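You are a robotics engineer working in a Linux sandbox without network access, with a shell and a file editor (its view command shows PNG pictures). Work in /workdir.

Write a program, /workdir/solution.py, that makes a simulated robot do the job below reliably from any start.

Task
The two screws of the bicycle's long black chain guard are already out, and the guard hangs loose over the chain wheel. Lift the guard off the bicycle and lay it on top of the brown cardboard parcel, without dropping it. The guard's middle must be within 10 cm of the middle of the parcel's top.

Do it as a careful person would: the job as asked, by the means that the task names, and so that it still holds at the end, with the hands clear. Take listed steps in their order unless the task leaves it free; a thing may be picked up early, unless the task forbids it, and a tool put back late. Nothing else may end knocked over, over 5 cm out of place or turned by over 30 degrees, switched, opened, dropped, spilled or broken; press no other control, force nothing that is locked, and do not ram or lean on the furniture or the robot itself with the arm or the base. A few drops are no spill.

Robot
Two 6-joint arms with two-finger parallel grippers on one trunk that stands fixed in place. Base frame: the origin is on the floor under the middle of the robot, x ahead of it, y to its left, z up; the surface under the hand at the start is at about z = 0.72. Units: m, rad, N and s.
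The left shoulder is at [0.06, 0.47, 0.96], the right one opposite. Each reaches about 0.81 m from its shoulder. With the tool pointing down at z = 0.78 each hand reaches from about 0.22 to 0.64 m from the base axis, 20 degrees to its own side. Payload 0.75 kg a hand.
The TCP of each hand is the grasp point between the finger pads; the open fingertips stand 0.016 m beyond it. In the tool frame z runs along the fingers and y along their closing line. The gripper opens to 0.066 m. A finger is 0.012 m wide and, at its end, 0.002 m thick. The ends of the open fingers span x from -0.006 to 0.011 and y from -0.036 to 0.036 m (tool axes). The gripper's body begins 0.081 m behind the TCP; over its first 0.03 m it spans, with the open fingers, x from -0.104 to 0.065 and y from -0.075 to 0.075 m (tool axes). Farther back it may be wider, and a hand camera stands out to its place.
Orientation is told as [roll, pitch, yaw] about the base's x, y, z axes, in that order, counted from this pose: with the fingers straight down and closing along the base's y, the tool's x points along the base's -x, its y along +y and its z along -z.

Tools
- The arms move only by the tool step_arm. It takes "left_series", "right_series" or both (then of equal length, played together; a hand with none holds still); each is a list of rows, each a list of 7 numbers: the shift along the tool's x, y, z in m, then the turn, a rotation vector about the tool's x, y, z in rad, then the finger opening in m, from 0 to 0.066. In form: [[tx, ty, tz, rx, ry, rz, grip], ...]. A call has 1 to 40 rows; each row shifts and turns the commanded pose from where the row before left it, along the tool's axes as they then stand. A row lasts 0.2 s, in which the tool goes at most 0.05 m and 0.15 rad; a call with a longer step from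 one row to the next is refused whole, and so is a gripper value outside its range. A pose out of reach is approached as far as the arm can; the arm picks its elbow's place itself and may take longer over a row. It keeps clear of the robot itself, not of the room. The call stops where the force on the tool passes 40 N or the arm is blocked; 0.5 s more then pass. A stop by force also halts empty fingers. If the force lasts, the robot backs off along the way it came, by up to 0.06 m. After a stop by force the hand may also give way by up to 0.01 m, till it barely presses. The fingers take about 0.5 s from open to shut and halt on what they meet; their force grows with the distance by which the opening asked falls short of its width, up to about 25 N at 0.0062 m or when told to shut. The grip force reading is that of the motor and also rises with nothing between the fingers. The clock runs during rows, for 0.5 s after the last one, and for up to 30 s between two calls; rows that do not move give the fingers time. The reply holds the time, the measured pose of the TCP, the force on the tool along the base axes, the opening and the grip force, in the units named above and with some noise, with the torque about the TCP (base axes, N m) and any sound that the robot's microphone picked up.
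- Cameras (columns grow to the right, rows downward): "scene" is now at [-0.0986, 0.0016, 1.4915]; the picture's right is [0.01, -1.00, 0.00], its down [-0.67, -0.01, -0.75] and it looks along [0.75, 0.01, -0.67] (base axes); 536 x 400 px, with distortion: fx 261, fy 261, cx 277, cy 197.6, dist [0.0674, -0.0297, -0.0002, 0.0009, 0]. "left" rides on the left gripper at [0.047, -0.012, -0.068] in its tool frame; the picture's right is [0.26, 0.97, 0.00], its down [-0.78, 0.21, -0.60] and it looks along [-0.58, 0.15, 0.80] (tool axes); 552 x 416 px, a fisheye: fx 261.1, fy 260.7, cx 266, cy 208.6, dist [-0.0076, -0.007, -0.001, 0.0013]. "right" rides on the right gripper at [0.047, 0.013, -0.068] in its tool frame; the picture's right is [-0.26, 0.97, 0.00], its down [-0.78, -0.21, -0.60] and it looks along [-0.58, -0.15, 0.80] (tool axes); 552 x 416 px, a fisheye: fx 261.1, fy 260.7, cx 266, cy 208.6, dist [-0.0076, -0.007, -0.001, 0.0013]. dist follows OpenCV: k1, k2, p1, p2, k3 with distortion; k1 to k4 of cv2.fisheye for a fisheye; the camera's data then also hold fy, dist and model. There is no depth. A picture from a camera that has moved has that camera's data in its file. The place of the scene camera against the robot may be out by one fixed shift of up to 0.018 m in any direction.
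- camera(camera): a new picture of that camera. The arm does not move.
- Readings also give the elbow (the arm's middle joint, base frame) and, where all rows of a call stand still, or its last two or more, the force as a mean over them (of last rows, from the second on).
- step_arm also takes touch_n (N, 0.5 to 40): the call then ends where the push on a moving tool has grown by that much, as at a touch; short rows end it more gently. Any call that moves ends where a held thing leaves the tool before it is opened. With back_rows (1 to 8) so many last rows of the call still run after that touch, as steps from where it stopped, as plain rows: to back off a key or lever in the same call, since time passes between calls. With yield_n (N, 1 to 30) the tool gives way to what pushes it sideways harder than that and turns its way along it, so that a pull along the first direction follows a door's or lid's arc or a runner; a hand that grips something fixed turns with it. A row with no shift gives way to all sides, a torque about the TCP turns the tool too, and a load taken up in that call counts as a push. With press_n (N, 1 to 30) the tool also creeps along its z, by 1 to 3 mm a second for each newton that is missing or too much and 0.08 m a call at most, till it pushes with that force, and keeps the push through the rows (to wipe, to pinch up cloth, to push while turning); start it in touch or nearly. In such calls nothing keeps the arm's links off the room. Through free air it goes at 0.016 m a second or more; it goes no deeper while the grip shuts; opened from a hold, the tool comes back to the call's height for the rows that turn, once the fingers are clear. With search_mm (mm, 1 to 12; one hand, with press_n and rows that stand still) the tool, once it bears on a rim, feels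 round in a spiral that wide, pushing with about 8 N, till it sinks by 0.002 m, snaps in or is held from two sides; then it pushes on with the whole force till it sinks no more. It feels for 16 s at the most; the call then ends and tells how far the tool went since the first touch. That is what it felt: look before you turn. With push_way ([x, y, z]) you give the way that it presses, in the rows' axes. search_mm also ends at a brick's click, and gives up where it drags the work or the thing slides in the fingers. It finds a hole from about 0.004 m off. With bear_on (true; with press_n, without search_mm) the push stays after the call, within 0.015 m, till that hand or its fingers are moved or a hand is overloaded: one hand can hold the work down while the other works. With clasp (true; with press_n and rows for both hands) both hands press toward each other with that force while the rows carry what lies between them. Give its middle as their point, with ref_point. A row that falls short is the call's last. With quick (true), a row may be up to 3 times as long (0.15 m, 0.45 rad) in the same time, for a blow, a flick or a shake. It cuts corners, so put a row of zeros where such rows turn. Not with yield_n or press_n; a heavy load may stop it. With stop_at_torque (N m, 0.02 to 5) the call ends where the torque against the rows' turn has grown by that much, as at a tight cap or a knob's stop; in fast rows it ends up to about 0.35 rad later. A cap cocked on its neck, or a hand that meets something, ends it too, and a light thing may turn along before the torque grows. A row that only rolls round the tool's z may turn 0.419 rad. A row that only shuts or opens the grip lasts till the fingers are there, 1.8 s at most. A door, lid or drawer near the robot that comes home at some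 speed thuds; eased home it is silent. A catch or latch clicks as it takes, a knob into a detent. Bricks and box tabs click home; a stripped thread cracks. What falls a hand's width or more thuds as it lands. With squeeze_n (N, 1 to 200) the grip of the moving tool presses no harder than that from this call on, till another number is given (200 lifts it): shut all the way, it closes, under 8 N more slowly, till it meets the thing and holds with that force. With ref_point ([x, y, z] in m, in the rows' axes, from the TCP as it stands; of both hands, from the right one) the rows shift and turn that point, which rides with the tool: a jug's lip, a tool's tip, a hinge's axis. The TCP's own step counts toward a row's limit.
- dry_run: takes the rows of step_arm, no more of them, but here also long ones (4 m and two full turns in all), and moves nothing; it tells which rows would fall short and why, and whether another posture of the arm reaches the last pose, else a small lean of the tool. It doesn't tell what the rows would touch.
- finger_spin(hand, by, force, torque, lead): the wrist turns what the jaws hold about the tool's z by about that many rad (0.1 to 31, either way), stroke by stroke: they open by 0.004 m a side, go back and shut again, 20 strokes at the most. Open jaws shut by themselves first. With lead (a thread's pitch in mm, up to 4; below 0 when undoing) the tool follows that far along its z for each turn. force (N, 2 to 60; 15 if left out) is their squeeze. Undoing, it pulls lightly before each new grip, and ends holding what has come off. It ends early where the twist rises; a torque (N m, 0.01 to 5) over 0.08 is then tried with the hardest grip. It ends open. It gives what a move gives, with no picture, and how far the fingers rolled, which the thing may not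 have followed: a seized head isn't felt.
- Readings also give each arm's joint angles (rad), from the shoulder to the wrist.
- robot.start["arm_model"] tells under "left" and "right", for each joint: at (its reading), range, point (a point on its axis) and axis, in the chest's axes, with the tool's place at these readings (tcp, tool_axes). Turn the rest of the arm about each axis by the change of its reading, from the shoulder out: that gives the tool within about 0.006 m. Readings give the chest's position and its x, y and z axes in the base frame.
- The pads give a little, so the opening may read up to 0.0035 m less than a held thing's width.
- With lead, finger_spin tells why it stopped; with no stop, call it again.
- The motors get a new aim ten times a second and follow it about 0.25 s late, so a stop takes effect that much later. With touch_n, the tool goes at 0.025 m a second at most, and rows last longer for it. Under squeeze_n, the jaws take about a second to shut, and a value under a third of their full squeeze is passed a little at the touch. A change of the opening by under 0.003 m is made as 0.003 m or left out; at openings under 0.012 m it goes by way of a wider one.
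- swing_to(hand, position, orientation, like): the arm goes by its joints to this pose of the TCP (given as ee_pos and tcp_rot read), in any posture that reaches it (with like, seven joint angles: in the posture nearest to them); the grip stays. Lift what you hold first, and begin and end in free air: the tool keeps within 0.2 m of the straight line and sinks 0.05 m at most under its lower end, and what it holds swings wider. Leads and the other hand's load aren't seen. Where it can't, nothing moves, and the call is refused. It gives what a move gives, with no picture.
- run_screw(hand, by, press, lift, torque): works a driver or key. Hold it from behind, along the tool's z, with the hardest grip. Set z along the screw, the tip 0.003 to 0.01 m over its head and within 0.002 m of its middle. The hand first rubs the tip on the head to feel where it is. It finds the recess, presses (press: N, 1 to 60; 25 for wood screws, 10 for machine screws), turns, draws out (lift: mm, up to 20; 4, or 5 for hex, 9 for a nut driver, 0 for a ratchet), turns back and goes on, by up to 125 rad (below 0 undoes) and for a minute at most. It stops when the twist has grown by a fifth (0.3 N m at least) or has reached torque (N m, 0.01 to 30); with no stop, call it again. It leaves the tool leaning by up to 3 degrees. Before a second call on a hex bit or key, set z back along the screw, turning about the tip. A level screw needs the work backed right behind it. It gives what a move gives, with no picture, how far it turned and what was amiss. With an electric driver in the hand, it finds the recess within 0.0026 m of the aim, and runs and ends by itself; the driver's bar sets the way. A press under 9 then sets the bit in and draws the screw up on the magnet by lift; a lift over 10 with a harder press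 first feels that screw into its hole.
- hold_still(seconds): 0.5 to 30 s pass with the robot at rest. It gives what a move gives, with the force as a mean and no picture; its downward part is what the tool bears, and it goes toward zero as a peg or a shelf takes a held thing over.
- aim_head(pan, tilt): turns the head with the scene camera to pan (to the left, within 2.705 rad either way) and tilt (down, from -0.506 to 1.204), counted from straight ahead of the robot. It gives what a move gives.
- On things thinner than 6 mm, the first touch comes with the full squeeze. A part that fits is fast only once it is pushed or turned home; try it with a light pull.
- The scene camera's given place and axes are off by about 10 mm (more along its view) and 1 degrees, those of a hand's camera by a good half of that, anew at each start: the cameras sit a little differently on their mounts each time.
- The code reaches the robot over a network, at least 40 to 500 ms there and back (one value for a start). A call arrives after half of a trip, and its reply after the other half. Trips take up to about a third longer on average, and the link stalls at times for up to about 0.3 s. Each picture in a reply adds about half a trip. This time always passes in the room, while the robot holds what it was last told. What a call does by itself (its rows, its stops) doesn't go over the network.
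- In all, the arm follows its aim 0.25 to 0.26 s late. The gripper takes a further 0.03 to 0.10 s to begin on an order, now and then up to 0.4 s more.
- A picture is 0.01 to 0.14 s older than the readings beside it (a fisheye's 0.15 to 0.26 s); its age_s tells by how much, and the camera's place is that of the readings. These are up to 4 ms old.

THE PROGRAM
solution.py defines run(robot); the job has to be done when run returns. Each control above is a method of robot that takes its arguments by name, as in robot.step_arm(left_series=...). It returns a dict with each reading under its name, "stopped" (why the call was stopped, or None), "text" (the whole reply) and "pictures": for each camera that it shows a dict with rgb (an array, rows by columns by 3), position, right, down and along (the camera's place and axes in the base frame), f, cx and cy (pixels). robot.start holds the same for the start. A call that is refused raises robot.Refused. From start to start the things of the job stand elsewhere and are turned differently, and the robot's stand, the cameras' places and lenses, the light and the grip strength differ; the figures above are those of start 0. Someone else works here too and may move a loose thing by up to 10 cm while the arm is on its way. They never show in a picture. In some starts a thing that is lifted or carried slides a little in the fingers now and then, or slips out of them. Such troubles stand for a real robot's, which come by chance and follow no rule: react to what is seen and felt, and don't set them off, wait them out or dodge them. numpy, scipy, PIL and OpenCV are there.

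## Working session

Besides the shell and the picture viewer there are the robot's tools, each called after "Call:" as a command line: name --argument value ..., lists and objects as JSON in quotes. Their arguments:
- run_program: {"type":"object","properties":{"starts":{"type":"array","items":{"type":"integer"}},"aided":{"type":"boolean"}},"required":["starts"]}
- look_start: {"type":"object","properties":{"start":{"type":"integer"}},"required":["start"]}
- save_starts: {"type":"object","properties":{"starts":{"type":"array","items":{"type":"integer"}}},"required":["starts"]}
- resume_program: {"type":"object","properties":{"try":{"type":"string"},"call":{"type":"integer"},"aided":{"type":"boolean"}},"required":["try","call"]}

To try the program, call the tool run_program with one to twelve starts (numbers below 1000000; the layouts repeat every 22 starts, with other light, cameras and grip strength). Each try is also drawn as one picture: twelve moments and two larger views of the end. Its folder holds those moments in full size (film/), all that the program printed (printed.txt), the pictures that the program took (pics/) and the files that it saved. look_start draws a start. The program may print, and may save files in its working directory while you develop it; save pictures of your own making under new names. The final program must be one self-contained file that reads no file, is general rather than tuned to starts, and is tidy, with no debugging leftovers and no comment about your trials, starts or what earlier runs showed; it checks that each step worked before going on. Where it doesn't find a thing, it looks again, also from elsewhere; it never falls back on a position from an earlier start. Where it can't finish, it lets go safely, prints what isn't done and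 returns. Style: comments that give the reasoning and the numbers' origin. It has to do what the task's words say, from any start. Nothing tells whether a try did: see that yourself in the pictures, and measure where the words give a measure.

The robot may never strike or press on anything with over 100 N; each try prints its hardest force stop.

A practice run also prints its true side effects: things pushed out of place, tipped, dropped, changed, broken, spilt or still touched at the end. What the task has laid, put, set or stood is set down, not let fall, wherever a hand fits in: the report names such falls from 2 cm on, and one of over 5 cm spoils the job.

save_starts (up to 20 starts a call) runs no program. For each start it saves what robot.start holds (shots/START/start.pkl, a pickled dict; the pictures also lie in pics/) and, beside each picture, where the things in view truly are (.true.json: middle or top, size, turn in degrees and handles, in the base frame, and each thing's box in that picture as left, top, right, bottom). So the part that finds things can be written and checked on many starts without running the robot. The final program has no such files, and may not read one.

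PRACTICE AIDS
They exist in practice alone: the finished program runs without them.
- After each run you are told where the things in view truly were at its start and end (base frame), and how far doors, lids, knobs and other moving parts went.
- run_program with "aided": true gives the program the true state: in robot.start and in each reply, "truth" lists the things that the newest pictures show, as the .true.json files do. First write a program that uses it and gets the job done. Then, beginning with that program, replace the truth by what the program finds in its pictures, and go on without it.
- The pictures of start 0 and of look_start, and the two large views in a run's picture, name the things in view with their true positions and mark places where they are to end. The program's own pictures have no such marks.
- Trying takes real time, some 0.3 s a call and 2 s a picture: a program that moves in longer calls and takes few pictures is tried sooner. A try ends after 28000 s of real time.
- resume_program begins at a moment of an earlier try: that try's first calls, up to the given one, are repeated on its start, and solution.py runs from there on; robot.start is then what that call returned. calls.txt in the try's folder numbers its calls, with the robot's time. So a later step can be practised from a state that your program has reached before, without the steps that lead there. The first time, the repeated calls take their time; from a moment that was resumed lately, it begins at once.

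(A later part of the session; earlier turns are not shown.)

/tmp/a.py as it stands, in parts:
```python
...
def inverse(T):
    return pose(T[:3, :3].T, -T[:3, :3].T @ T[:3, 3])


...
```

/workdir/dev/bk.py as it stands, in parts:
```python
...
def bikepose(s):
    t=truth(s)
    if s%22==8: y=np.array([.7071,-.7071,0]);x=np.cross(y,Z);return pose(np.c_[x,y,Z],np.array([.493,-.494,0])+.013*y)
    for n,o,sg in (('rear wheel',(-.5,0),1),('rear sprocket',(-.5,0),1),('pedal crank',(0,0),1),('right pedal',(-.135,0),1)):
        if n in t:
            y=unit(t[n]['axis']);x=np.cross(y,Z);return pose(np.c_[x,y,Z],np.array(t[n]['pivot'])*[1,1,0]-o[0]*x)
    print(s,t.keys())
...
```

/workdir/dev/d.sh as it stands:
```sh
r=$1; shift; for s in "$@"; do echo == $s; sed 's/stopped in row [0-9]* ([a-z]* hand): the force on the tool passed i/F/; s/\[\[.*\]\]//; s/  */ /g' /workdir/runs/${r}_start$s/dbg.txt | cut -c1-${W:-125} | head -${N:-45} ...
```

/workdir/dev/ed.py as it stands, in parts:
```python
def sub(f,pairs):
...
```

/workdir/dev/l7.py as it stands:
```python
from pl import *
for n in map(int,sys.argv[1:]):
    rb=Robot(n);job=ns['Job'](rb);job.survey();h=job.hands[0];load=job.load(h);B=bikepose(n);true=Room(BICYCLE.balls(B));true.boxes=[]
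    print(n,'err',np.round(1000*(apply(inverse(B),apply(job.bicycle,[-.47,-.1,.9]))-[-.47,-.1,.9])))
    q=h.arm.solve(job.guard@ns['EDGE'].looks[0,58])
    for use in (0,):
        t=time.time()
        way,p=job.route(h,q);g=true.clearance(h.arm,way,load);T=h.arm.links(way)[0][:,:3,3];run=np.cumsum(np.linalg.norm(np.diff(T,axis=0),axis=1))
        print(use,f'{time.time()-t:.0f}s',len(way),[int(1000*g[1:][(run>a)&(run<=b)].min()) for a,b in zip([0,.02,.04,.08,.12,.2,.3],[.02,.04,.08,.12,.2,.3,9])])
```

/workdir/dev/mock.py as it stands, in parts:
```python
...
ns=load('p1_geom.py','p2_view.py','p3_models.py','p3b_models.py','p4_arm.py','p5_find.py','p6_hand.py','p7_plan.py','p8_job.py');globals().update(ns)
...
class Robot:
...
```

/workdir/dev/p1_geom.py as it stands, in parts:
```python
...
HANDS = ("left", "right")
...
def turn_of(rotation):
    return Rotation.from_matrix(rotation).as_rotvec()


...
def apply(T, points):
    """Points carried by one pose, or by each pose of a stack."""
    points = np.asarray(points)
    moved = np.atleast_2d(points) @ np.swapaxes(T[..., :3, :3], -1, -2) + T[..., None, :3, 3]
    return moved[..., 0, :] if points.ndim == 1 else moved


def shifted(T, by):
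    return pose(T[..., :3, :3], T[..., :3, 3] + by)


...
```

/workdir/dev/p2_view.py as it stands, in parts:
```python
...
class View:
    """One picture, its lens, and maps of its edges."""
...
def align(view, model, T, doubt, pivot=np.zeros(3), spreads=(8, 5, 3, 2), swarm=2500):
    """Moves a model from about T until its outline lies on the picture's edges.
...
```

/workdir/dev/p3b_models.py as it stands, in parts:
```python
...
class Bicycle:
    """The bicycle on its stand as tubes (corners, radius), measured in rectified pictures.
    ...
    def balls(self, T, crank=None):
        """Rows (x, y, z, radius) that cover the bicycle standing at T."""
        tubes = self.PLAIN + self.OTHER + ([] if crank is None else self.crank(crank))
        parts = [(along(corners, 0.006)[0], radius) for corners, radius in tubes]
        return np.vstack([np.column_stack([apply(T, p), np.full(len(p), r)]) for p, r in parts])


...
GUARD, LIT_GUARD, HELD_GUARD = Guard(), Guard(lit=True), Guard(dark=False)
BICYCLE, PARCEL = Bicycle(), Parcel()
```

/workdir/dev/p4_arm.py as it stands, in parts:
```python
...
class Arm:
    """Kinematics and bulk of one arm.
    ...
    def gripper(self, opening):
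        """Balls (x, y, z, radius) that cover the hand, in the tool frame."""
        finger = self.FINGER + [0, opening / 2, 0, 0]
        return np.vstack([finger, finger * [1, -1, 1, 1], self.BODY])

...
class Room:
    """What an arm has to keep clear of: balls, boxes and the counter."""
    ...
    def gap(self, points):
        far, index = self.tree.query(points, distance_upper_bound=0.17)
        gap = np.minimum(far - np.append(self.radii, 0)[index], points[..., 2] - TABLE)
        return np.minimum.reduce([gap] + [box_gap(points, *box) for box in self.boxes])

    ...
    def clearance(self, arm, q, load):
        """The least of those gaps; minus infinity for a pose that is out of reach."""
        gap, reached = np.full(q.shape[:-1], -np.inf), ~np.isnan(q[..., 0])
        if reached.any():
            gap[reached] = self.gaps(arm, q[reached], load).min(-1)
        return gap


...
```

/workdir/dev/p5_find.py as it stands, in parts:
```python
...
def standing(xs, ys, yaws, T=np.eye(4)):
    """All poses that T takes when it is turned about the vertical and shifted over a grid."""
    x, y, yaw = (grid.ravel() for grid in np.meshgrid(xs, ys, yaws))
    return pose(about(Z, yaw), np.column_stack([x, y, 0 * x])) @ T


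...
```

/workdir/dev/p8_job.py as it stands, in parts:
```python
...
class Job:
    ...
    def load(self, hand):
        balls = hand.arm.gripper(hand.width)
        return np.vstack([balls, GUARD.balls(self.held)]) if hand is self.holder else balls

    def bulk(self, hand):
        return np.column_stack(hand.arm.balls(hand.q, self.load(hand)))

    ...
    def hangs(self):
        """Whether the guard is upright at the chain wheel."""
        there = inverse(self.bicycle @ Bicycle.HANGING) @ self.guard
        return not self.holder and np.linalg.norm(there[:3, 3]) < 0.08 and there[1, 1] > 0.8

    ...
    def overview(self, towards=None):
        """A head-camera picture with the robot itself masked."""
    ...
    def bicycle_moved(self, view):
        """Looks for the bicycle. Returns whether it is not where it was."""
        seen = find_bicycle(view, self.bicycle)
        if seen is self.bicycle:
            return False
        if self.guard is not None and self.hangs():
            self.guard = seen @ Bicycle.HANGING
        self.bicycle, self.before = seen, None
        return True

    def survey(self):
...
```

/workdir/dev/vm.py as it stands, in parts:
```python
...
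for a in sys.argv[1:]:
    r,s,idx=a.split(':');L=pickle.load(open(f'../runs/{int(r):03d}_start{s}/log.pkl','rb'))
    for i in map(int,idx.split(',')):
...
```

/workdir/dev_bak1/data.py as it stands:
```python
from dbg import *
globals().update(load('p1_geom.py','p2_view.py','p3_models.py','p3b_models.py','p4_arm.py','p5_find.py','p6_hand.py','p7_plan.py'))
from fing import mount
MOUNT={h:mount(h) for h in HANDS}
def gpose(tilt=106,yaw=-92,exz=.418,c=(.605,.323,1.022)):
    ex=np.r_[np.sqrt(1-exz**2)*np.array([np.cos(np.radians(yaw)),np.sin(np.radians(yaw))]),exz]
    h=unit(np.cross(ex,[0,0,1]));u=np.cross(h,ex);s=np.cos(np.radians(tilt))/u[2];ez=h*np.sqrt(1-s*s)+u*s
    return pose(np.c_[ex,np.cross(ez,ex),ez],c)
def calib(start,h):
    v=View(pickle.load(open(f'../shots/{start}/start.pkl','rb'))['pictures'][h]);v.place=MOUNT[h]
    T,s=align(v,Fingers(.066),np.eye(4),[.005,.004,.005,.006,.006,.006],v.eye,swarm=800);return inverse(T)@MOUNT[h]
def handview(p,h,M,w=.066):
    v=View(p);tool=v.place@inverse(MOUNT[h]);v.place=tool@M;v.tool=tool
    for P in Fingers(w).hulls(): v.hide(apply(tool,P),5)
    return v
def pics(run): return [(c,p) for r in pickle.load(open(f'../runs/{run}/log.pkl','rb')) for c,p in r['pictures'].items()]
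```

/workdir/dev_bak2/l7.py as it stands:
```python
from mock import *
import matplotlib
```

```bash
cd /workdir/dev; cat p2_view.py; cat mock.py mall.sh
```

```text
# ---------------------------------------------------------------- pictures

BINS = 16                                   # directions of an edge's bright side


class View:
    """One picture, its lens, and maps of its edges."""

    def __init__(self, picture):
        self.lens = picture
        frame = np.column_stack([picture["right"], picture["down"], picture["along"]])
        self.place = pose(Rotation.from_matrix(frame).as_matrix(), picture["position"])
        rgb = np.asarray(picture["rgb"], np.float32)
        self.height, self.width = rgb.shape[:2]
        self.usable = np.zeros(rgb.shape[:2], np.uint8)
        self.usable[2:-2, 2:-2] = 1
        if picture.get("model") == "fisheye":   # its picture is black beyond 285 px
            v, u = np.indices(rgb.shape[:2])
            self.usable[np.hypot(u - picture["cx"], v - picture["cy"]) > 278] = 0
        # The counter is white marble, so the brightest tenth gives exposure and colour cast.
        grey = rgb.mean(2)
        white = rgb[grey >= np.percentile(grey[self.usable > 0], 90)].mean(0)
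        self.colour = cv2.GaussianBlur(rgb / (white + 1), (0, 0), 1.0)
        self.grey = self.colour.mean(2)
        # Cardboard: red exceeds blue by 0.11 to 0.17 of the sum, and green lies half way.
        red, green, blue = np.moveaxis(self.colour, -1, 0)
        warmth = (red - blue) / (3 * self.grey + 0.05)
        self.cardboard = (np.clip((warmth - 0.05) / 0.04, 0, 1) * (self.grey > 0.24)
                          * (np.abs(green - 0.55 * red - 0.45 * blue) < 0.27 * (red - blue)))
        # Gold on black: a spot, under 30 px wide, that is warmer than all around it.
        spots = cv2.morphologyEx(cv2.GaussianBlur(red - blue, (0, 0), 2), cv2.MORPH_TOPHAT, np.ones((31, 31)))
        self.gold = cv2.GaussianBlur(np.clip(spots / 0.06, 0, 1), (0, 0), 3)
        # The root lifts the weak edges between black parts.
        lifted = np.sqrt(self.grey + 0.01)
        self.slope = [cv2.Sobel(lifted, cv2.CV_32F, *d, scale=1 / 8) for d in ((1, 0), (0, 1))]
        self.fields = {}

    @property
    def eye(self):
        return self.place[:3, 3]

    def project(self, points):
        """Pixels of base-frame points; what the lens cannot see lands far outside."""
        k = self.lens["dist"]
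        x, y, z = np.moveaxis((points - self.eye) @ self.place[:3, :3], -1, 0)
        if self.lens.get("model") == "fisheye":
            r = np.hypot(x, y) + 1e-9
            angle = np.minimum(np.arctan2(r, z), 1.5)
            a2 = angle * angle
            gain = angle * (1 + a2 * (k[0] + a2 * (k[1] + a2 * (k[2] + a2 * k[3])))) / r
            u, v = x * gain, y * gain
        else:
            z = np.maximum(z, 1e-3)
            x, y = x / z, y / z
            r2 = np.minimum(x * x + y * y, 2.5)     # the polynomial folds back farther out
            gain = 1 + r2 * (k[0] + r2 * (k[1] + r2 * k[4]))
            u = x * gain + 2 * k[2] * x * y + k[3] * (r2 + 2 * x * x)
            v = y * gain + 2 * k[3] * x * y + k[2] * (r2 + 2 * y * y)
        return np.stack([self.lens["f"] * u + self.lens["cx"],
                         self.lens["fy"] * v + self.lens["cy"]], -1)

    def rays(self, pixels):
        """Base-frame directions of pixels."""
        lens = self.lens
        K = np.array([[lens["f"], 0, lens["cx"]], [0, lens["fy"], lens["cy"]], [0, 0, 1]])
        model = cv2.fisheye if lens.get("model") == "fisheye" else cv2
        flat = model.undistortPoints(np.asarray(pixels, float).reshape(-1, 1, 2), K,
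                                     np.asarray(lens["dist"], float))[:, 0]
        return unit(np.column_stack([flat, np.ones(len(flat))])) @ self.place[:3, :3].T

    def cell(self, pixels):
        """Row and column of pixels; those outside fall on the unusable border."""
        return (np.clip(pixels[..., 1] + 0.5, 0, self.height - 1).astype(int),
                np.clip(pixels[..., 0] + 0.5, 0, self.width - 1).astype(int))

    def sees(self, points):
        return self.usable[self.cell(self.project(points))] > 0

    def bright(self, points):
        """The share of points that lie on something too bright to be black paint."""
        cells = self.cell(self.project(points))
        return (np.clip((self.grey[cells] - 0.45) * 5, 0, 1) * self.usable[cells]).mean(-1)

    def hide_balls(self, balls):
        """Marks balls, given as rows (x, y, z, radius), as blocking the view."""
        for ball, at in zip(balls, self.project(balls[:, :3])):
            x, y, z = (ball[:3] - self.eye) @ self.place[:3, :3]
            if z > 0 and np.abs(at).max() < 2000:
                size = self.lens["f"] * ball[3] / np.linalg.norm([x, y, z])
                cv2.circle(self.usable, tuple(map(int, at)), int(size), 0, -1)
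        self.fields = {}

    def hide(self, points, margin):
        """Marks the hull of these points, widened by margin (px), as blocking the view."""
        hull = cv2.convexHull(np.clip(self.project(points), -3000, 3000).astype(np.int32))
        cv2.fillConvexPoly(self.usable, hull, 0)
        cv2.polylines(self.usable, [hull], True, 0, 2 * margin)
        self.fields = {}

    def field(self, spread):
        """Per direction: how well an edge within about `spread` px supports an outline."""
        if not self.fields:
            gx, gy = self.slope
            size = np.hypot(gx, gy) + 1e-9
            v, u = np.indices(size.shape, np.float32)
            crest = np.ones(size.shape, bool)
            for side in (1, -1):
                crest &= size >= cv2.remap(size, u + side * gx / size, v + side * gy / size,
                                           cv2.INTER_LINEAR)
            # Saturating at a step of some 4 % of white makes faint and strong edges count alike.
            strength = crest * self.usable * size ** 2 / (size ** 2 + 0.014 ** 2)
            bearing = np.arctan2(gy, gx)
            lobes = np.array([strength * np.exp(12 * (np.cos(bearing - b * 2 * np.pi / BINS) - 1))
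                              for b in range(BINS)], np.float32)
            # The background is mostly, but not always, the brighter side.
            self.fields[0] = lobes + 0.6 * np.roll(lobes, BINS // 2, 0)
        if spread not in self.fields:
            lobes = np.array([cv2.GaussianBlur(m, (0, 0), spread) for m in self.fields[0]])
            lobes = np.minimum(lobes * spread * 2.5, 1)
            lobes -= 0.7 * lobes.mean(0)            # clutter fits every direction, so none
            lobes[:, self.usable == 0] = 0.15       # hidden parts speak neither for nor against
            self.fields[spread] = lobes
        return self.fields[spread]


def edge_strip(corners, outward, step):
    """Rows (point, direction, outward direction) along an edge of a model."""
    points, ahead = along(corners, step)
    out = outward(points, ahead) if callable(outward) else np.broadcast_to(outward, points.shape)
    return np.stack([points, ahead, out], 1)


def outline(view, edges, T):
    """Pixels, outward normals and pixels per metre of model edges at one pose or a stack."""
    at = view.project(apply(T, edges[:, 0]))
    ahead = view.project(apply(T, edges[:, 0] + 1e-3 * edges[:, 1])) - at
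    out = view.project(apply(T, edges[:, 0] + 1e-3 * edges[:, 2])) - at
    normal = unit(ahead[..., ::-1] * [1, -1])
    normal *= np.where((normal * out).sum(-1, keepdims=True) < 0, -1, 1)
    return at, normal, 1e3 * np.linalg.norm(ahead, axis=-1)


def bin_of(normal):
    return np.round(np.arctan2(normal[..., 1], normal[..., 0]) * BINS / 2 / np.pi).astype(int) % BINS


def thinned(view, edges, T, count):
    """At most `count` edge points in sight, spread evenly over the picture."""
    at, _, scale = outline(view, edges, T)
    run = np.cumsum(scale * view.usable[view.cell(at)])
    if run[-1] <= 0:
        return edges[:0]
    return edges[np.unique(np.searchsorted(run, (np.arange(count) + 0.5) * run[-1] / count))]


def leverage(view, edges, T, pivot):
    """Outline, and how many pixels each point moves outward per unit of each step of T."""
    at, normal, _ = outline(view, edges, T)
    moved = view.project(apply(nudged(T, 1e-4 * np.eye(6), pivot), edges[:, 0]))
    return at, normal, ((moved - at) * normal).sum(-1).T / 1e-4


def nearest_edges(view, at, normal, reach):
    """Offset (px) along each normal of the best edge within reach, and its weight."""
    offsets = np.arange(-reach - 1, reach + 1.01, 0.5)
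    tangent = normal[:, ::-1] * [1, -1]
    grid = (at[:, None, None] + offsets[:, None, None] * normal[:, None, None]
            + np.arange(-2, 3)[:, None] * tangent[:, None, None])
    gx, gy = (map_coordinates(s, [grid[..., 1], grid[..., 0]], order=1).mean(2) for s in view.slope)
    across = gx * normal[:, :1] + gy * normal[:, 1:]
    size = np.abs(across)
    before, peak, after = size[:, :-2], size[:, 1:-1], size[:, 2:]
    weight = (peak ** 2 / (peak ** 2 + 0.01 ** 2) * (peak >= before) * (peak >= after)
              * (peak / (np.hypot(gx, gy)[:, 1:-1] + 1e-9)) ** 8
              * np.where(across[:, 1:-1] > 0, 1, 0.7) * np.exp(-(offsets[1:-1] / reach) ** 2))
    best = np.arange(len(at)), weight.argmax(1)
    fine = 0.25 * (after - before)[best] / ((2 * peak - before - after)[best] + 1e-9)
    return offsets[1:-1][best[1]] + np.clip(fine, -0.25, 0.25), weight[best] * view.usable[view.cell(at)]


def align(view, model, T, doubt, pivot=np.zeros(3), spreads=(8, 5, 3, 2), swarm=2500):
    """Moves a model from about T until its outline lies on the picture's edges.

    `doubt` holds the standard deviations of T (shift, turn about pivot; own axes). A swarm
    of poses is narrowed on ever sharper edge maps, which gets past the bicycle's many false
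    edges; least squares then gives the last fraction of a pixel. Returns the pose and the
    share of the outline that edges bear out.
    """
    doubt, pivot = np.asarray(doubt, float), np.asarray(pivot, float)
    prior = np.diag(doubt ** -2.0)
    chance = np.random.default_rng(0)
    steps = chance.normal(size=(3 * swarm, 6)) * doubt
    steps[0] = 0
    best = steps[0]
    for spread in np.repeat(spreads, 2):
        now = nudged(T, best, pivot)
        edges = thinned(view, model.edges(apply(inverse(now), view.eye)), now, 110)
        if len(edges) < 12:
            return T, 0.0
        _, normal, lever = leverage(view, edges, now, pivot)
        poses = nudged(T, steps, pivot)
        cells = view.cell(view.project(apply(poses, edges[:, 0])))
        merit = view.field(spread)[(bin_of(normal), *cells)].mean(1)
        merit -= model.misfit(view, poses) + 0.004 * ((steps / doubt) ** 2).sum(1)
        leaders = steps[np.argsort(-merit)[:swarm // 40]]
        best = leaders[0]
        # Offspring scatter such that their outlines move by about the present spread.
        scatter = np.linalg.inv(lever.T @ lever / len(lever) / (0.4 * spread) ** 2 + 4 * prior)
        steps = np.vstack([leaders, np.repeat(leaders, 40, 0)
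                           + chance.normal(size=(40 * len(leaders), 6)) @ np.linalg.cholesky(scatter).T])
    for reach in (4, 3, 3, 2, 2, 2):
        now = nudged(T, best, pivot)
        edges = thinned(view, model.edges(apply(inverse(now), view.eye)), now, 250)
        if len(edges) < 12:
            return T, 0.0
        at, normal, lever = leverage(view, edges, now, pivot)
        offset, weight = nearest_edges(view, at, normal, reach)
        # Neighbouring points err together, so each counts as if it were 3 px uncertain.
        trust = lever.T * weight / (1 + (2 * offset / reach) ** 2) / 3.0 ** 2
        best = best + np.linalg.solve(trust @ lever + prior, trust @ offset - prior @ best)
    # A short piece of outline fits almost anywhere, so it counts as part of 180 px at least.
    length = np.minimum(np.linalg.norm(np.diff(at, axis=0), axis=1), 8).sum()
    return nudged(T, best, pivot), np.mean((weight > 0.25) & (np.abs(offset) < 1.5)) * min(length / 180, 1)

import sys,time,os
from bk import *
ns=load('p1_geom.py','p2_view.py','p3_models.py','p3b_models.py','p4_arm.py','p5_find.py','p6_hand.py','p7_plan.py','p8_job.py');globals().update(ns)
class D:
    ROUNDS=1
    say=staticmethod(lambda *a:print(*a,end=' | '));variant=staticmethod(lambda V:V[0])
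    fit=step=survey=staticmethod(lambda *a:None)
    @staticmethod
    def way(arm,room,load,path,band,spare,margin):
        f=lambda p:'/'.join(f'{1000*x:.0f}' for x in np.percentile(room.clearance(arm,p,load),[0,15]))+f' L{np.linalg.norm(np.diff(p,axis=0)*Arm.LEVERS,axis=1).sum():.0f}'
        if os.environ.get('W') or margin<.03 or spare<-.005: print(f'(m{1000*margin:.0f} {f(path)} > {f(band)} sp{1000*spare:.0f})',end=' ')
    @staticmethod
    def place(job,T,c):
        g=inverse(job.parcel)@T@job.held;print(f'place c{c:.1f} off{1000*np.linalg.norm(g[:2,3]):.0f} roll{np.degrees(np.arccos(np.clip(g[2,2],-1,1))):.0f}',end=' | ')
ns['DBG']=D
class Robot:
    def __init__(s,n):
        s.start=pickle.load(open(f'../shots/{n}/start.pkl','rb'));s.r=dict(s.start);s.r['stopped']=None;s.rows=0;s.trace=[]
        s.q={h:np.delete(s.start[h+'_joint angles'],2) for h in HANDS}
        for h in HANDS: s.put(h,s.q[h])
    def put(s,h,q):
        s.q[h]=q;T=Arm(h).links(q)[0];s.r[h+'_ee_pos']=T[:3,3];s.r[h+'_tcp_rot']=Rotation.from_matrix(T[:3,:3]@DOWN).as_euler('xyz');s.r[h+'_joint angles']=np.insert(q,2,0);s.trace.append((h,q))
    def step_arm(s,**k):
        for h in HANDS:
            for r in k.get(h+'_series',[]):
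                a=Arm(h);a.LOW=a.LOW-.15;a.HIGH=a.HIGH+.15
                q=a.solve(a.links(s.q[h])[0]@pose(turn(r[3:6]),r[:3]));s.rows+=1
                if np.isnan(q).any(): print('NAN',end=' ');break
                s.put(h,q);s.r[h+'_grip_width']=r[6] or s.width
        return s.r
    def swing_to(s,hand,like,**k): s.put(hand,np.delete(like,2));print('swing',end=' ');return s.r
    def hold_still(s,**k): return s.r
    def aim_head(s,**k): return s.r
    def camera(s,**k): return s.start
def go(n,move=(0,0)):
    rb=Robot(n);ns['Hand'].PLAY=np.zeros(6);job=ns['Job'](rb);t=time.time();print(n,end=': ');job.survey();job.parcel=shifted(job.parcel,[*move,0])
    class V:
        hide_balls=lambda *a:None
    def hold(): job.guard=job.holder.tool@job.held;return V()
    job.sight=lambda *a:0;job.bicycle_moved=lambda v:False;job.check_hold=hold;job.overview=lambda *a:None
    g0=job.grasp
    def grasp(hand,family,*a): rb.width=.03 if family is ns["EDGE"] else np.mean(family.widths);g0(hand,family,*a)
    job.grasp=grasp;al,fp=ns['align'],ns['find_parcel'];ns['align']=lambda v,m,T,*a,**k:(T,1);ns['find_parcel']=lambda v:None
    try:
        job.pick();job.lay()
        for h in job.hands: job.withdraw(h)
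    except ns['Setback'] as e: print('SETBACK',e,end=' ')
    ns['align'],ns['find_parcel']=al,fp;print('rows',rb.rows,f'{time.time()-t:.0f}s');return job,rb
if __name__=='__main__':
    for n in map(int,sys.argv[1:]): go(n)
export OMP_NUM_THREADS=1; (python3 mock.py 0 1 2 3 4 5 6 7 8 9 10 > /tmp/a.txt 2>&1 &  python3 mock.py 11 12 13 14 15 16 17 18 19 20 21 > /tmp/b.txt 2>&1; wait); cat /tmp/a.txt /tmp/b.txt | sed 's/\[\[.*\]\]//; s/pick left/L/; s/pick right/R/; s/place //g' | cut -c1-200
```

Call:
save_starts --starts '[51,73,95,117,139,161,183,271,293,315,337]'

```text
shots/51: start.pkl, pics/000_scene.true.json, pics/000_right.true.json, pics/000_left.true.json
shots/73: start.pkl, pics/000_scene.true.json, pics/000_right.true.json, pics/000_left.true.json
shots/95: start.pkl, pics/000_scene.true.json, pics/000_right.true.json, pics/000_left.true.json
shots/117: start.pkl, pics/000_scene.true.json, pics/000_right.true.json, pics/000_left.true.json
shots/139: start.pkl, pics/000_scene.true.json, pics/000_right.true.json, pics/000_left.true.json
shots/161: start.pkl, pics/000_scene.true.json, pics/000_right.true.json, pics/000_left.true.json
shots/183: start.pkl, pics/000_scene.true.json, pics/000_right.true.json, pics/000_left.true.json
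shots/271: start.pkl, pics/000_scene.true.json, pics/000_right.true.json, pics/000_left.true.json
shots/293: start.pkl, pics/000_scene.true.json, pics/000_right.true.json, pics/000_left.true.json
shots/315: start.pkl, pics/000_scene.true.json, pics/000_right.true.json, pics/000_left.true.json
shots/337: start.pkl, pics/000_scene.true.json, pics/000_right.true.json, pics/000_left.true.json
```

```bash
cd /workdir/dev; cat pl.py | head -8; cat > n4.py <<'E'
from mock import *
q=np.array([0,-.337,1.587,0,1.9,0])
for n in range(22):
    rb=Robot(n);B=bikepose(n);r=Room(BICYCLE.balls(B));o=[]
    for h in HANDS:
        a=Arm(h);c,rad=a.balls(rb.q[h],a.gripper(.066));o.append(int(1000*(r.gap(c)-rad).min()))
    print(n,o,end='; ')
E
python3 n4.py
```

```text
from mock import *
def panel(sets,ax,lim,S=900):
    (a0,a1),(b0,b1)=lim;W,H=int((a1-a0)*S),int((b1-b0)*S);im=np.full((H,W,3),255,np.uint8)
    P=lambda p:(int((p@ax[0]-a0)*S),int((b1-p@ax[1])*S))
    for x in np.arange(np.ceil(a0*10)/10,a1,.1): cv2.line(im,(int((x-a0)*S),0),(int((x-a0)*S),H),(225,225,225));cv2.putText(im,f'{x:.1f}',(int((x-a0)*S),H-3),0,.35,(0,0,0))
    for y in np.arange(np.ceil(b0*10)/10,b1,.1): cv2.line(im,(0,int((b1-y)*S)),(W,int((b1-y)*S)),(225,225,225));cv2.putText(im,f'{y:.1f}',(0,int((b1-y)*S)),0,.35,(0,0,0))
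    for balls,col in sets:
        for b in balls: cv2.circle(im,P(b[:3]),max(1,int(b[3]*S)),col,1,cv2.LINE_AA)
0 [284, 26]; 1 [112, 284]; 2 [284, 38]; 3 [284, 284]; 4 [284, 284]; 5 [284, -5]; 6 [284, 90]; 7 [-2, 284]; 8 [284, 91]; 9 [284, 284]; 10 [284, 26]; 11 [284, 92]; 12 [112, 284]; 13 [284, 284]; 14 [112, 284]; 15 [284, 38]; 16 [284, 38]; 17 [284, 284]; 18 [284, 284]; 19 [284, 284]; 20 [284, 284]; 21 [284, 38]; 
```

```bash
cd /workdir/dev; cat ed.py; python3 - <<'E'
from ed import sub
sub('p8_job.py',[('''        if self.guard is not None and self.hangs():
            self.guard = seen @ Bicycle.HANGING
        self.bicycle, self.before = seen, None
        return True
''','''        # No hand can be inside it: of the errors that the head may have, only some allow for that.
        errors = np.random.default_rng(0).normal(size=(500, 1, 3)) * [0.018, 0.018, 0]
        errors, balls = np.vstack([errors, -errors]), np.vstack([self.bulk(hand) for hand in self.hands])
        gaps = (Room(BICYCLE.balls(seen)).gap(balls[:, :3] - errors) - balls[:, 3]).min(1)
        error = errors[gaps >= min(-0.005, gaps.max()), 0].mean(0)
        self.offset, view.place, seen = self.offset + error, shifted(view.place, error), shifted(seen, error)
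        if self.guard is not None and self.hangs():
            self.guard = seen @ Bicycle.HANGING
        self.bicycle, self.before = seen, None
        return True
''')])
E
cat > n5.py <<'E'
from mock import *
for n in map(int,sys.argv[1:]):
    rb=Robot(n);job=ns['Job'](rb);job.bicycle_moved(job.overview());B=bikepose(n);h=job.hands[n%22!=7]
    p=apply(inverse(B),h.tool[:3,3]);e=1000*(apply(inverse(B),apply(job.bicycle,p))-p);o=1000*B[:3,:3].T@job.offset
    print(n,'before',np.round(e-o).astype(int)[:2],'after',np.round(e).astype(int)[:2],'gap',int(1000*Room(BICYCLE.balls(job.bicycle)).clearance(h.arm,h.q[None],job.load(h))[0]),'yaw',np.round(np.degrees(turn_of(job.bicycle[:3,:3]@B[:3,:3].T)[2]),1))
E
export OMP_NUM_THREADS=1; python3 n5.py 7 29 51 73 95 117 139 161 183 205 227 249 271 293 315 337 > /tmp/a.txt & python3 n5.py 5 27 203 225 247 0 22 220 2 24 200 15 16 21 10 142 >/tmp/b.txt; wait; cat /tmp/a.txt /tmp/b.txt
```

```text
def sub(f,pairs):
    s=open(f).read()
    for a,b in pairs:
        if isinstance(a,tuple):
            i=s.index(a[0]);j=s.index(a[1],i) if a[1] else len(s);s=s[:i]+b+s[j:]
        else:
            assert a in s,(f,a);s=s.replace(a,b)
    open(f,'w').write(s)
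7 before [ -7 -14] after [10  1] gap 6 yaw 0.8
29 before [  9 -15] after [17  2] gap 8 yaw 0.3
51 before [-26   0] after [4 4] gap 0 yaw 0.6
73 before [-20 -15] after [7 0] gap 4 yaw 1.1
95 before [-10   4] after [9 5] gap 3 yaw 0.4
117 before [-7 -1] after [11  3] gap 5 yaw 0.8
139 before [-2  2] after [14  5] gap 5 yaw -0.3
161 before [-13  10] after [8 6] gap 3 yaw -0.9
183 before [-8 11] after [11  5] gap 3 yaw 0.2
205 before [-8 15] after [11  6] gap 3 yaw 0.3
227 before [16 13] after [25 10] gap 5 yaw -0.7
249 before [-4 -2] after [12  3] gap 5 yaw 0.5
271 before [4 9] after [17  7] gap 4 yaw -0.4
293 before [-18  -2] after [6 4] gap 3 yaw -0.2
315 before [-13  -1] after [9 4] gap 4 yaw 0.2
337 before [-41 -14] after [1 1] gap 0 yaw 0.4
5 before [-26  20] after [-9 35] gap 1 yaw 2.5
27 before [23 -1] after [12 14] gap 0 yaw -0.2
203 before [-1  4] after [ 7 14] gap 3 yaw 0.8
225 before [-8 25] after [ 1 33] gap 6 yaw 0.8
247 before [ -2 -14] after [7 4] gap 0 yaw -0.2
0 before [ -3 -17] after [ -1 -16] gap 17 yaw 0.1
22 before [-10   5] after [-9  6] gap 23 yaw 0.2
220 before [10 15] after [10 15] gap 41 yaw 0.7
2 before [-18   2] after [-18   2] gap 32 yaw -0.3
24 before [-26   6] after [-26   6] gap 33 yaw -2.4
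200 before [-8  5] after [-8  5] gap 39 yaw 0.1
15 before [ 5 -1] after [ 5 -1] gap 39 yaw 0.2
16 before [ -3 -24] after [ -2 -21] gap 19 yaw -0.4
21 before [-23  13] after [-23  13] gap 40 yaw -2.0
10 before [-38  16] after [-35  19] gap 15 yaw -2.5
142 before [-19  14] after [-18  15] gap 25 yaw -3.6
```

```bash
cd /workdir/dev; python3 - <<'E'
from ed import sub
sub('p8_job.py',[(('        # No hand can be inside it','        self.offset, view.place, seen'),'''        # No hand can be inside it, so the head errs at least by the shift that leaves both clear.
        errors = standing(*[np.linspace(-0.048, 0.048, 25)] * 2, [0])[:, None, :3, 3]
        balls = np.vstack([self.bulk(hand) for hand in self.hands])
        gaps = (Room(BICYCLE.balls(seen)).gap(balls[:, :3] - errors) - balls[:, 3]).min(1)
        error = errors[(np.linalg.norm(errors[:, 0], axis=1) + 10 * np.maximum(-0.004 - gaps, 0)).argmin(), 0]
''')])
E
export OMP_NUM_THREADS=1; python3 n5.py 7 29 51 73 95 117 139 161 183 205 227 249 271 293 315 337 5 27 247 > /tmp/a.txt & python3 l7.py 7 29 51 73 95 117 139 161 183 205 227 249 271 293 315 337 >/tmp/b.txt 2>&1; wait; cat /tmp/a.txt | paste - - ; cat /tmp/b.txt | paste - -
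```

```text
7 before [ -7 -14] after [ 2 -6] gap -3 yaw 0.8	29 before [  9 -15] after [ 9 -3] gap -1 yaw 0.3
51 before [-26   0] after [ 0 -3] gap -3 yaw 0.6	73 before [-20 -15] after [ 0 -6] gap -3 yaw 1.1
95 before [-10   4] after [-2  1] gap -3 yaw 0.4	117 before [-7 -1] after [-2 -1] gap -3 yaw 0.8
139 before [-2  2] after [-2  2] gap -3 yaw -0.3	161 before [-13  10] after [-2  5] gap -2 yaw -0.9
183 before [-8 11] after [-2  5] gap -4 yaw 0.2	205 before [-8 15] after [1 7] gap -3 yaw 0.3
227 before [16 13] after [16 13] gap -1 yaw -0.7	249 before [-4 -2] after [-2  1] gap -3 yaw 0.5
271 before [4 9] after [4 9] gap -1 yaw -0.4	293 before [-18  -2] after [-1 -2] gap -3 yaw -0.2
315 before [-13  -1] after [-2 -1] gap -3 yaw 0.2	337 before [-41 -14] after [-1  3] gap -2 yaw 0.4
5 before [-26  20] after [-12  34] gap -1 yaw 2.5	27 before [23 -1] after [12 -1] gap -4 yaw -0.2
247 before [ -2 -14] after [ 4 -8] gap -3 yaw -0.2	
7 err [ 1. -5. -0.]	0 4s 193 [6, 8, 14, 22, 31, 36, 41]
29 err [ 9. -3.  0.]	0 2s 176 [4, 7, 14, 18, 23, 23, 38]
51 err [-1. -2.  0.]	0 8s 291 [3, 9, 13, 23, 31, 34, 37]
73 err [-0. -5.  0.]	(m22 -4/15 L13 > -4/19 L13 sp-1) 0 11s 161 [6, 8, 12, 18, 20, 21, 32]
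95 err [-2.  2.  0.]	0 6s 190 [4, 8, 14, 14, 18, 26, 27]
117 err [-2.  0.  0.]	0 4s 166 [9, 12, 11, 11, 20, 33, 33]
139 err [-2.  2.  0.]	0 4s 188 [3, 5, 9, 19, 28, 31, 54]
161 err [-1.  4. -0.]	0 4s 217 [9, 5, 10, 20, 26, 31, 40]
183 err [-2.  5.  0.]	0 6s 202 [1, 2, 7, 22, 15, 10, 11]
205 err [1. 7. 0.]	0 6s 178 [4, 10, 9, 15, 26, 32, 41]
227 err [16. 12.  0.]	0 3s 180 [2, 3, 7, 27, 22, 24, 28]
249 err [-2.  1.  0.]	0 4s 215 [6, 9, 13, 21, 27, 33, 43]
271 err [4. 8. 0.]	0 2s 177 [2, 3, 8, 15, 22, 26, 30]
293 err [-1. -2.  0.]	0 3s 281 [4, 6, 11, 21, 27, 30, 31]
315 err [-2. -0.  0.]	(m22 -4/17 L20 > -4/19 L17 sp-4) 0 14s 226 [9, 12, 17, 12, 10, 18, 29]
337 err [-1.  3.  0.]	0 4s 172 [7, 8, 11, 22, 24, 35, 39]
```

```bash
cd /workdir/dev; cat vm.py; grep -H -A14 "^meet" ../runs/04[0-7]*/dbg.txt | grep -E "see|meet|SETB" | sed 's/..\/runs\///; s/\/dbg.txt//; s/\[\[.*//' | cut -c1-70
```

```text
from data import *
import sys,glob
ims=[]
for a in sys.argv[1:]:
    r,s,idx=a.split(':');L=pickle.load(open(f'../runs/{int(r):03d}_start{s}/log.pkl','rb'))
    for i in map(int,idx.split(',')):
        h,lens,place,us,N=L[i][:5];v=View(lens);v.place=place;m=L[i][5] if len(L[i])>5 else 'guard';m={'guard':GUARD,'lit':LIT_GUARD,'parcel':PARCEL,'bike':BICYCLE}[m]
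        ims.append(draw(v,[(apply(N,m.edges(apply(inverse(N),v.eye))[::2,0]),(0,255,0))] if N is not None else [],mask=False,text=f'{s}:{i} {h if isinstance(h,str) else ""}'))
save(mont(ims,min(3,len(ims)),(520,392)))
040_start290:meet 1.9 4 
040_start290-[8] see 0.74 28,-111,81
040_start290-[9] see 0.55 26,-52,21
040_start290-SETBACK the guard is not where the hand expected it
040_start290:meet 1.1 4 
040_start290-[13] see 0.79 26,-117,76
040_start290-[14] see 0.61 26,-56,19
040_start290-SETBACK the arm stopped: stopped in row 8 (left hand): th
040_start290-SETBACK the arm stopped: stopped in row 6 (left hand): th
040_start290-SETBACK the guard has left the hand
040_start295:meet 2.0 3 
040_start295-[8] see 0.78 61,-93,95
040_start295-[9] see 0.85 53,-111,81
040_start295-[10] see 0.70 39,-51,18
040_start300:meet 2.1 4 
040_start300-[7] see 0.82 16,-108,77
040_start300-[8] see 0.75 27,-51,14
040_start303:meet 2.0 3 
040_start303-[8] see 0.90 60,-104,80
040_start303-SETBACK the arm stopped: out of reach
040_start303:meet 1.5 3 
040_start303-[12] see 0.92 60,-99,80
040_start303-[13] see 0.90 44,-104,76
040_start303-[14] see 0.87 40,-50,15
042_start290:meet 2.1 3 
042_start290-[8] see 0.55 33,-125,49
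042_start290-[9] see 0.52 40,-144,52
042_start290-[10] see 0.54 39,-145,53
042_start290-[11] see 0.52 39,-144,52
042_start290-SETBACK the guard is not where the hand expected it
042_start290:meet 1.6 3 
042_start290-[15] see 0.58 43,-124,51
042_start290-[16] see 0.58 43,-147,55
042_start290-[17] see 0.56 48,-146,52
042_start290-[18] see 0.56 48,-145,53
042_start290-SETBACK the guard is not where the hand expected it
042_start290:meet 1.6 3 
042_start290-[22] see 0.63 44,-131,40
042_start290-[23] see 0.67 55,-106,75
042_start290-[24] see 0.51 40,-50,31
044_start315:meet 2.8 5 
044_start315-[10] see 0.55 4,-133,34
044_start315-[11] see 0.69 -5,-143,52
044_start315-[12] see 0.75 8,-107,80
044_start315-[13] see 0.58 16,-52,30
045_start293:meet 2.6 4 
045_start293-SETBACK the arm stopped: stopped in row 6 (left hand): th
047_start293:meet 2.6 4 
047_start293-[13] see 0.35 33,-120,90
047_start293-[14] see 0.38 21,-138,104
047_start293-[15] see 0.34 27,-134,101
047_start293-[16] see 0.37 20,-139,104
047_start293-SETBACK the guard is not where the hand expected it
047_start293:meet 2.5 5 
047_start293-[20] see 0.35 -0,-103,96
047_start293-[21] see 0.38 1,-129,100
047_start293-[22] see 0.36 2,-127,99
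047_start293-[23] see 0.38 1,-127,100
047_start293-SETBACK the guard is not where the hand expected it
```

```bash
cd /workdir/dev; python3 vm.py 42:290:8,15,24 44:315:10 47:293:13,20
```

```text
(no output)
```

View /workdir/pics/a.jpg

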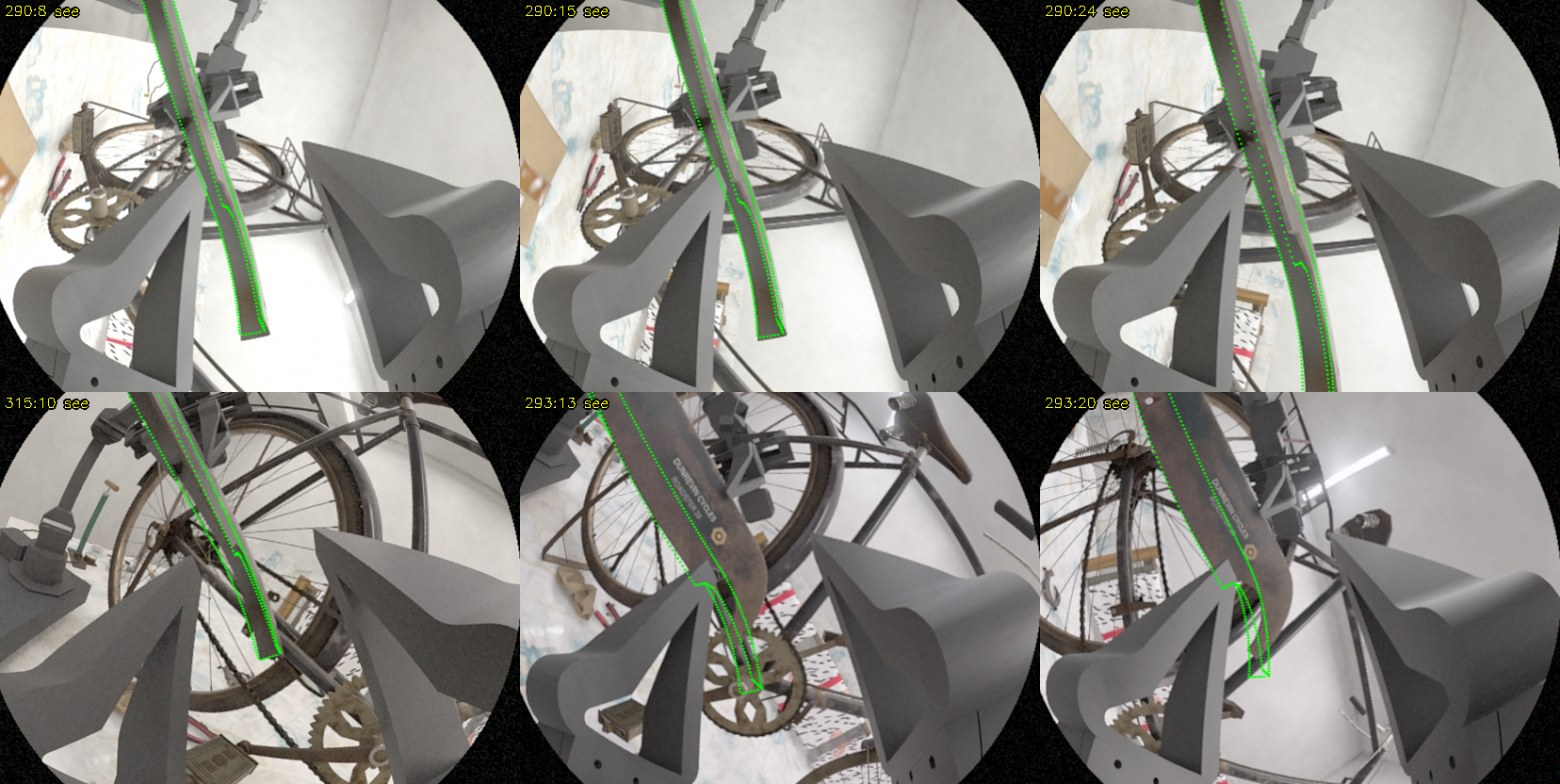

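```bash
cd /workdir/dev; cut -c1-130 ../runs/047_start293/dbg.txt | sed -n 8,45p; cat > n6.py <<'E'
from data import *
import glob
for r,s,idx in [(42,290,[8,9,15,22,23,24]),(44,315,[10,11,12,13]),(47,293,[13,14,20,21]),(40,290,[8,9,13,14]),(40,295,[8,10]),(40,300,[7,8]),(40,303,[8,14])]:
    L=pickle.load(open(f'../runs/{r:03d}_start{s}/log.pkl','rb'))
    for i in idx:
        h,lens,place,us,N=L[i][:5];v=View(lens);v.place=place;v.usable=us;p=np.array([.025,0,.0155]);o=''
        for m,d in ((GUARD,[.012]*3+[.08]*3),(LIT_GUARD,[.012]*3+[.08]*3),(LIT_GUARD,[.02]*3+[.25,.12,.12])):
            T,sup=align(v,m,N,d,p);D=inverse(N)@T
            o+=f' | {sup:.2f} {np.round(1000*(apply(D,p)-p)).astype(int)} {np.round(np.degrees(turn_of(D[:3,:3]))).astype(int)}'
        print(s,i,o)
E
python3 n6.py
```

```text
 [  1   2 -13] [0 1 0] w42
 [  0  -3 -11] [1 1 0] w38
  ! t77 n7 row 4  F e42 p[ 629  131 1097] q[0.7, 0.52, 1.15, -1.14, 0.65, 0.61] f[ 12 -14   9]
  ! t79 n9 row 7  F e16 p[ 629  130 1094] q[0.71, 0.54, 1.12, -1.09, 0.68, 0.55] f[ 3 -6  6]
 stopped in row 7 (left hand): the force on the tool passed i[ -9  -2 -20] [1 2 0] w34
  ! t81 n9 row 4  F e27 p[ 629  128 1095] q[0.71, 0.54, 1.1, -1.08, 0.7, 0.53] f[  8 -11   8]
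  ! t82 n15 row 6  F e26 p[ 629  127 1096] q[0.71, 0.55, 1.07, -1.05, 0.71, 0.49] f[ 6 -6  5]
 stopped in row 6 (left hand): the force on the tool passed i[ -9   0 -33] [2 3 0] w34
  ! t84 n9 row 4  F e27 p[ 629  124 1098] q[0.72, 0.56, 1.05, -1.04, 0.73, 0.46] f[ 11 -13   8]
  ! t85 n15 row 6  F e26 p[ 630  123 1098] q[0.72, 0.57, 1.03, -1.01, 0.74, 0.43] f[ 7 -9  5]
 stopped in row 6 (left hand): the force on the tool passed i[-14   2 -30] [3 3 0] w34
  ! t87 n9 row 4  F e29 p[ 630  120 1101] q[0.72, 0.58, 1.0, -1.01, 0.75, 0.4] f[ 13 -13   8]
  ! t88 n15 row 5  F e28 p[ 630  120 1101] q[0.72, 0.59, 0.98, -0.98, 0.77, 0.37] f[ 6 -6  5]
 stopped in row 5 (left hand): the force on the tool passed i[-19   5 -27] [4 4 0] w34
SETBACK the guard did not come free
[5] survey [ 630  171 1003] [ 687 -147] s2.00 z-0.26 cr221
pick left E 53 [4.9 5.4 5.5 6.4]
[6] see 0.83 10,104,115
[7] see 0.82 -1,94,103
[8] see 0.80 16,87,25
[9] see 0.76 32,62,13
 [  1   2 -14] [0 1 1] w42
 [  1   1 -22] [0 2 1] w40
  ! t145 n9 row 4  F e50 p[ 630  140 1071] q[0.69, 0.52, 1.24, -1.28, 0.61, 0.85] f[ 7 -9  4]
  ! t147 n13 row 7  F e23 p[ 629  139 1068] q[0.7, 0.53, 1.23, -1.25, 0.63, 0.81] f[-8  4  0]
 stopped in row 7 (left hand): the force on the tool passed i[ -9   3 -29] [1 3 0] w34
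  ! t148 n13 row 5  F e38 p[ 629  137 1068] q[0.7, 0.53, 1.22, -1.22, 0.65, 0.77] f[-2 -1  2]
  ! t150 n22 row 7  F e38 p[ 628  137 1068] q[0.7, 0.53, 1.2, -1.19, 0.65, 0.74] f[-4  3  1]
 stopped in row 7 (left hand): the force on the tool passed i[-10   6 -45] [2 4 0] w34
  ! t152 n13 row 5  F e41 p[ 628  136 1067] q[0.7, 0.54, 1.19, -1.18, 0.67, 0.71] f[-3  0  3]
  ! t154 n23 row 8  F e38 p[ 630  133 1069] q[0.7, 0.55, 1.16, -1.15, 0.66, 0.71] f[ 6 -6  3]
  ! t156 n22 row 7  F e37 p[ 630  129 1069] q[0.71, 0.56, 1.14, -1.13, 0.68, 0.69] f[ 2 -4  2]
  ! t158 n22 row 9  F e37 p[ 631  127 1070] q[0.71, 0.57, 1.13, -1.13, 0.68, 0.69] f[-3  2 -2]
 stopped in row 9 (left hand): the force on the tool passed i[-13   2 -42] [1 5 1] w29
 [  0   1 -14] [1 1 0] w28
[10] hold 0.75 42,53,1 z30,-95,-8
[11] parcel 1.00 [ 0.694 -0.135  0.87 ] tilt0
cost inf
290 8  | 0.58 [0 6 0] [-1  0  3] | 0.58 [0 6 0] [-1  0  3] | 0.57 [10 17 -1] [-3  1  6]
290 9  | 0.55 [5 1 0] [0 0 1] | 0.55 [5 1 0] [0 0 1] | 0.64 [ 6 13 -1] [-1  1  6]
290 15  | 0.63 [-3  3  0] [-1  0  2] | 0.63 [-3  3  0] [-1  0  2] | 0.66 [ 1  7 -1] [-1  1  4]
290 22  | 0.61 [2 2 0] [0 0 0] | 0.61 [2 2 0] [0 0 0] | 0.60 [-5 13  0] [-2  0  4]
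290 23  | 0.82 [-15  -4   2] [ 0 -1 -1] | 0.89 [-22   0   3] [-2 -1 -3] | 0.82 [-24  -5   4] [-1 -1 -2]
290 24  | 0.72 [ 0 19 -2] [-4  0 -1] | 0.72 [ 0 19 -2] [-4  0 -1] | 0.66 [ 2 13  2] [-5  1  3]
315 10  | 0.51 [ 0  8 -1] [3 0 6] | 0.51 [ 0  8 -1] [3 0 6] | 0.60 [13 23 -4] [2 0 7]
315 11  | 0.79 [-9  0  1] [-1  0 -1] | 0.79 [-9  0  1] [-1  0 -1] | 0.75 [-8  0  1] [-1  0  1]
315 12  | 0.79 [-9 -4  3] [-1  0  0] | 0.80 [-11  -5   3] [-1  0  1] | 0.80 [-12  -7   4] [-1  0  1]
315 13  | 0.61 [ 8 11 -1] [-2  1  3] | 0.61 [ 8 11 -1] [-2  1  3] | 0.63 [17 21 -4] [-3  1  2]
293 13  | 0.44 [-5  8 -2] [1 1 4] | 0.24 [-4  6 -2] [0 1 3] | 0.29 [-3  9 -5] [-6  1  3]
293 14  | 0.40 [-3  1  0] [-1  0  1] | 0.26 [-7  2  0] [0 0 0] | 0.27 [-11   1   0] [-1  0 -1]
293 20  | 0.37 [-3  3 -2] [1 1 2] | 0.27 [  2  -8 -11] [ 1  5 -2] | 0.24 [ 5 13 15] [40 -1  2]
293 21  | 0.41 [-2  4 -2] [0 0 1] | 0.18 [ -3 -10 -16] [ 0 -4  4] | 0.82 [8 7 6] [49 -1  4]
290 8  | 0.76 [-6 -1  1] [0 0 0] | 0.68 [-3 -1  0] [0 0 0] | 0.68 [-3 -1  0] [0 0 0]
290 9  | 0.66 [-3  6  0] [-2  0 -2] | 0.66 [-3  6  0] [-2  0 -2] | 0.69 [-5  6  0] [-2  0 -3]
290 13  | 0.82 [-8 -2  1] [0 0 0] | 0.76 [-7 -2  1] [0 0 0] | 0.84 [-14  -3   2] [ 0 -1 -1]
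290 14  | 0.86 [-1 33 -3] [-6  0 -1] | 0.86 [-1 33 -3] [-6  0 -1] | 0.88 [-3 41 -4] [-7  0 -1]
295 8  | 0.80 [-5 -1  1] [0 0 0] | 0.70 [-8 -2  2] [-1  0  0] | 0.72 [-10  -3   3] [-1  0  0]
295 10  | 0.70 [0 8 1] [-3  0  0] | 0.70 [0 8 1] [-3  0  0] | 0.64 [ 7 42 -4] [-7  0 -2]
300 7  | 0.85 [4 1 0] [0 1 2] | 0.80 [2 0 1] [0 1 2] | 0.80 [ 3 -1  1] [0 1 2]
300 8  | 0.80 [6 1 0] [0 0 1] | 0.80 [6 1 0] [0 0 1] | 0.73 [6 1 1] [-1  0  1]
303 8  | 0.90 [-1 -7  1] [1 0 1] | 0.90 [ 0 -2  1] [0 0 0] | 0.89 [ 0 -2  1] [0 0 1]
303 14  | 0.80 [ 4  2 -2] [ 2  0 -2] | 0.80 [ 4  2 -2] [ 2  0 -2] | 0.53 [ -1  -8 -10] [ 8 -2  1]
```

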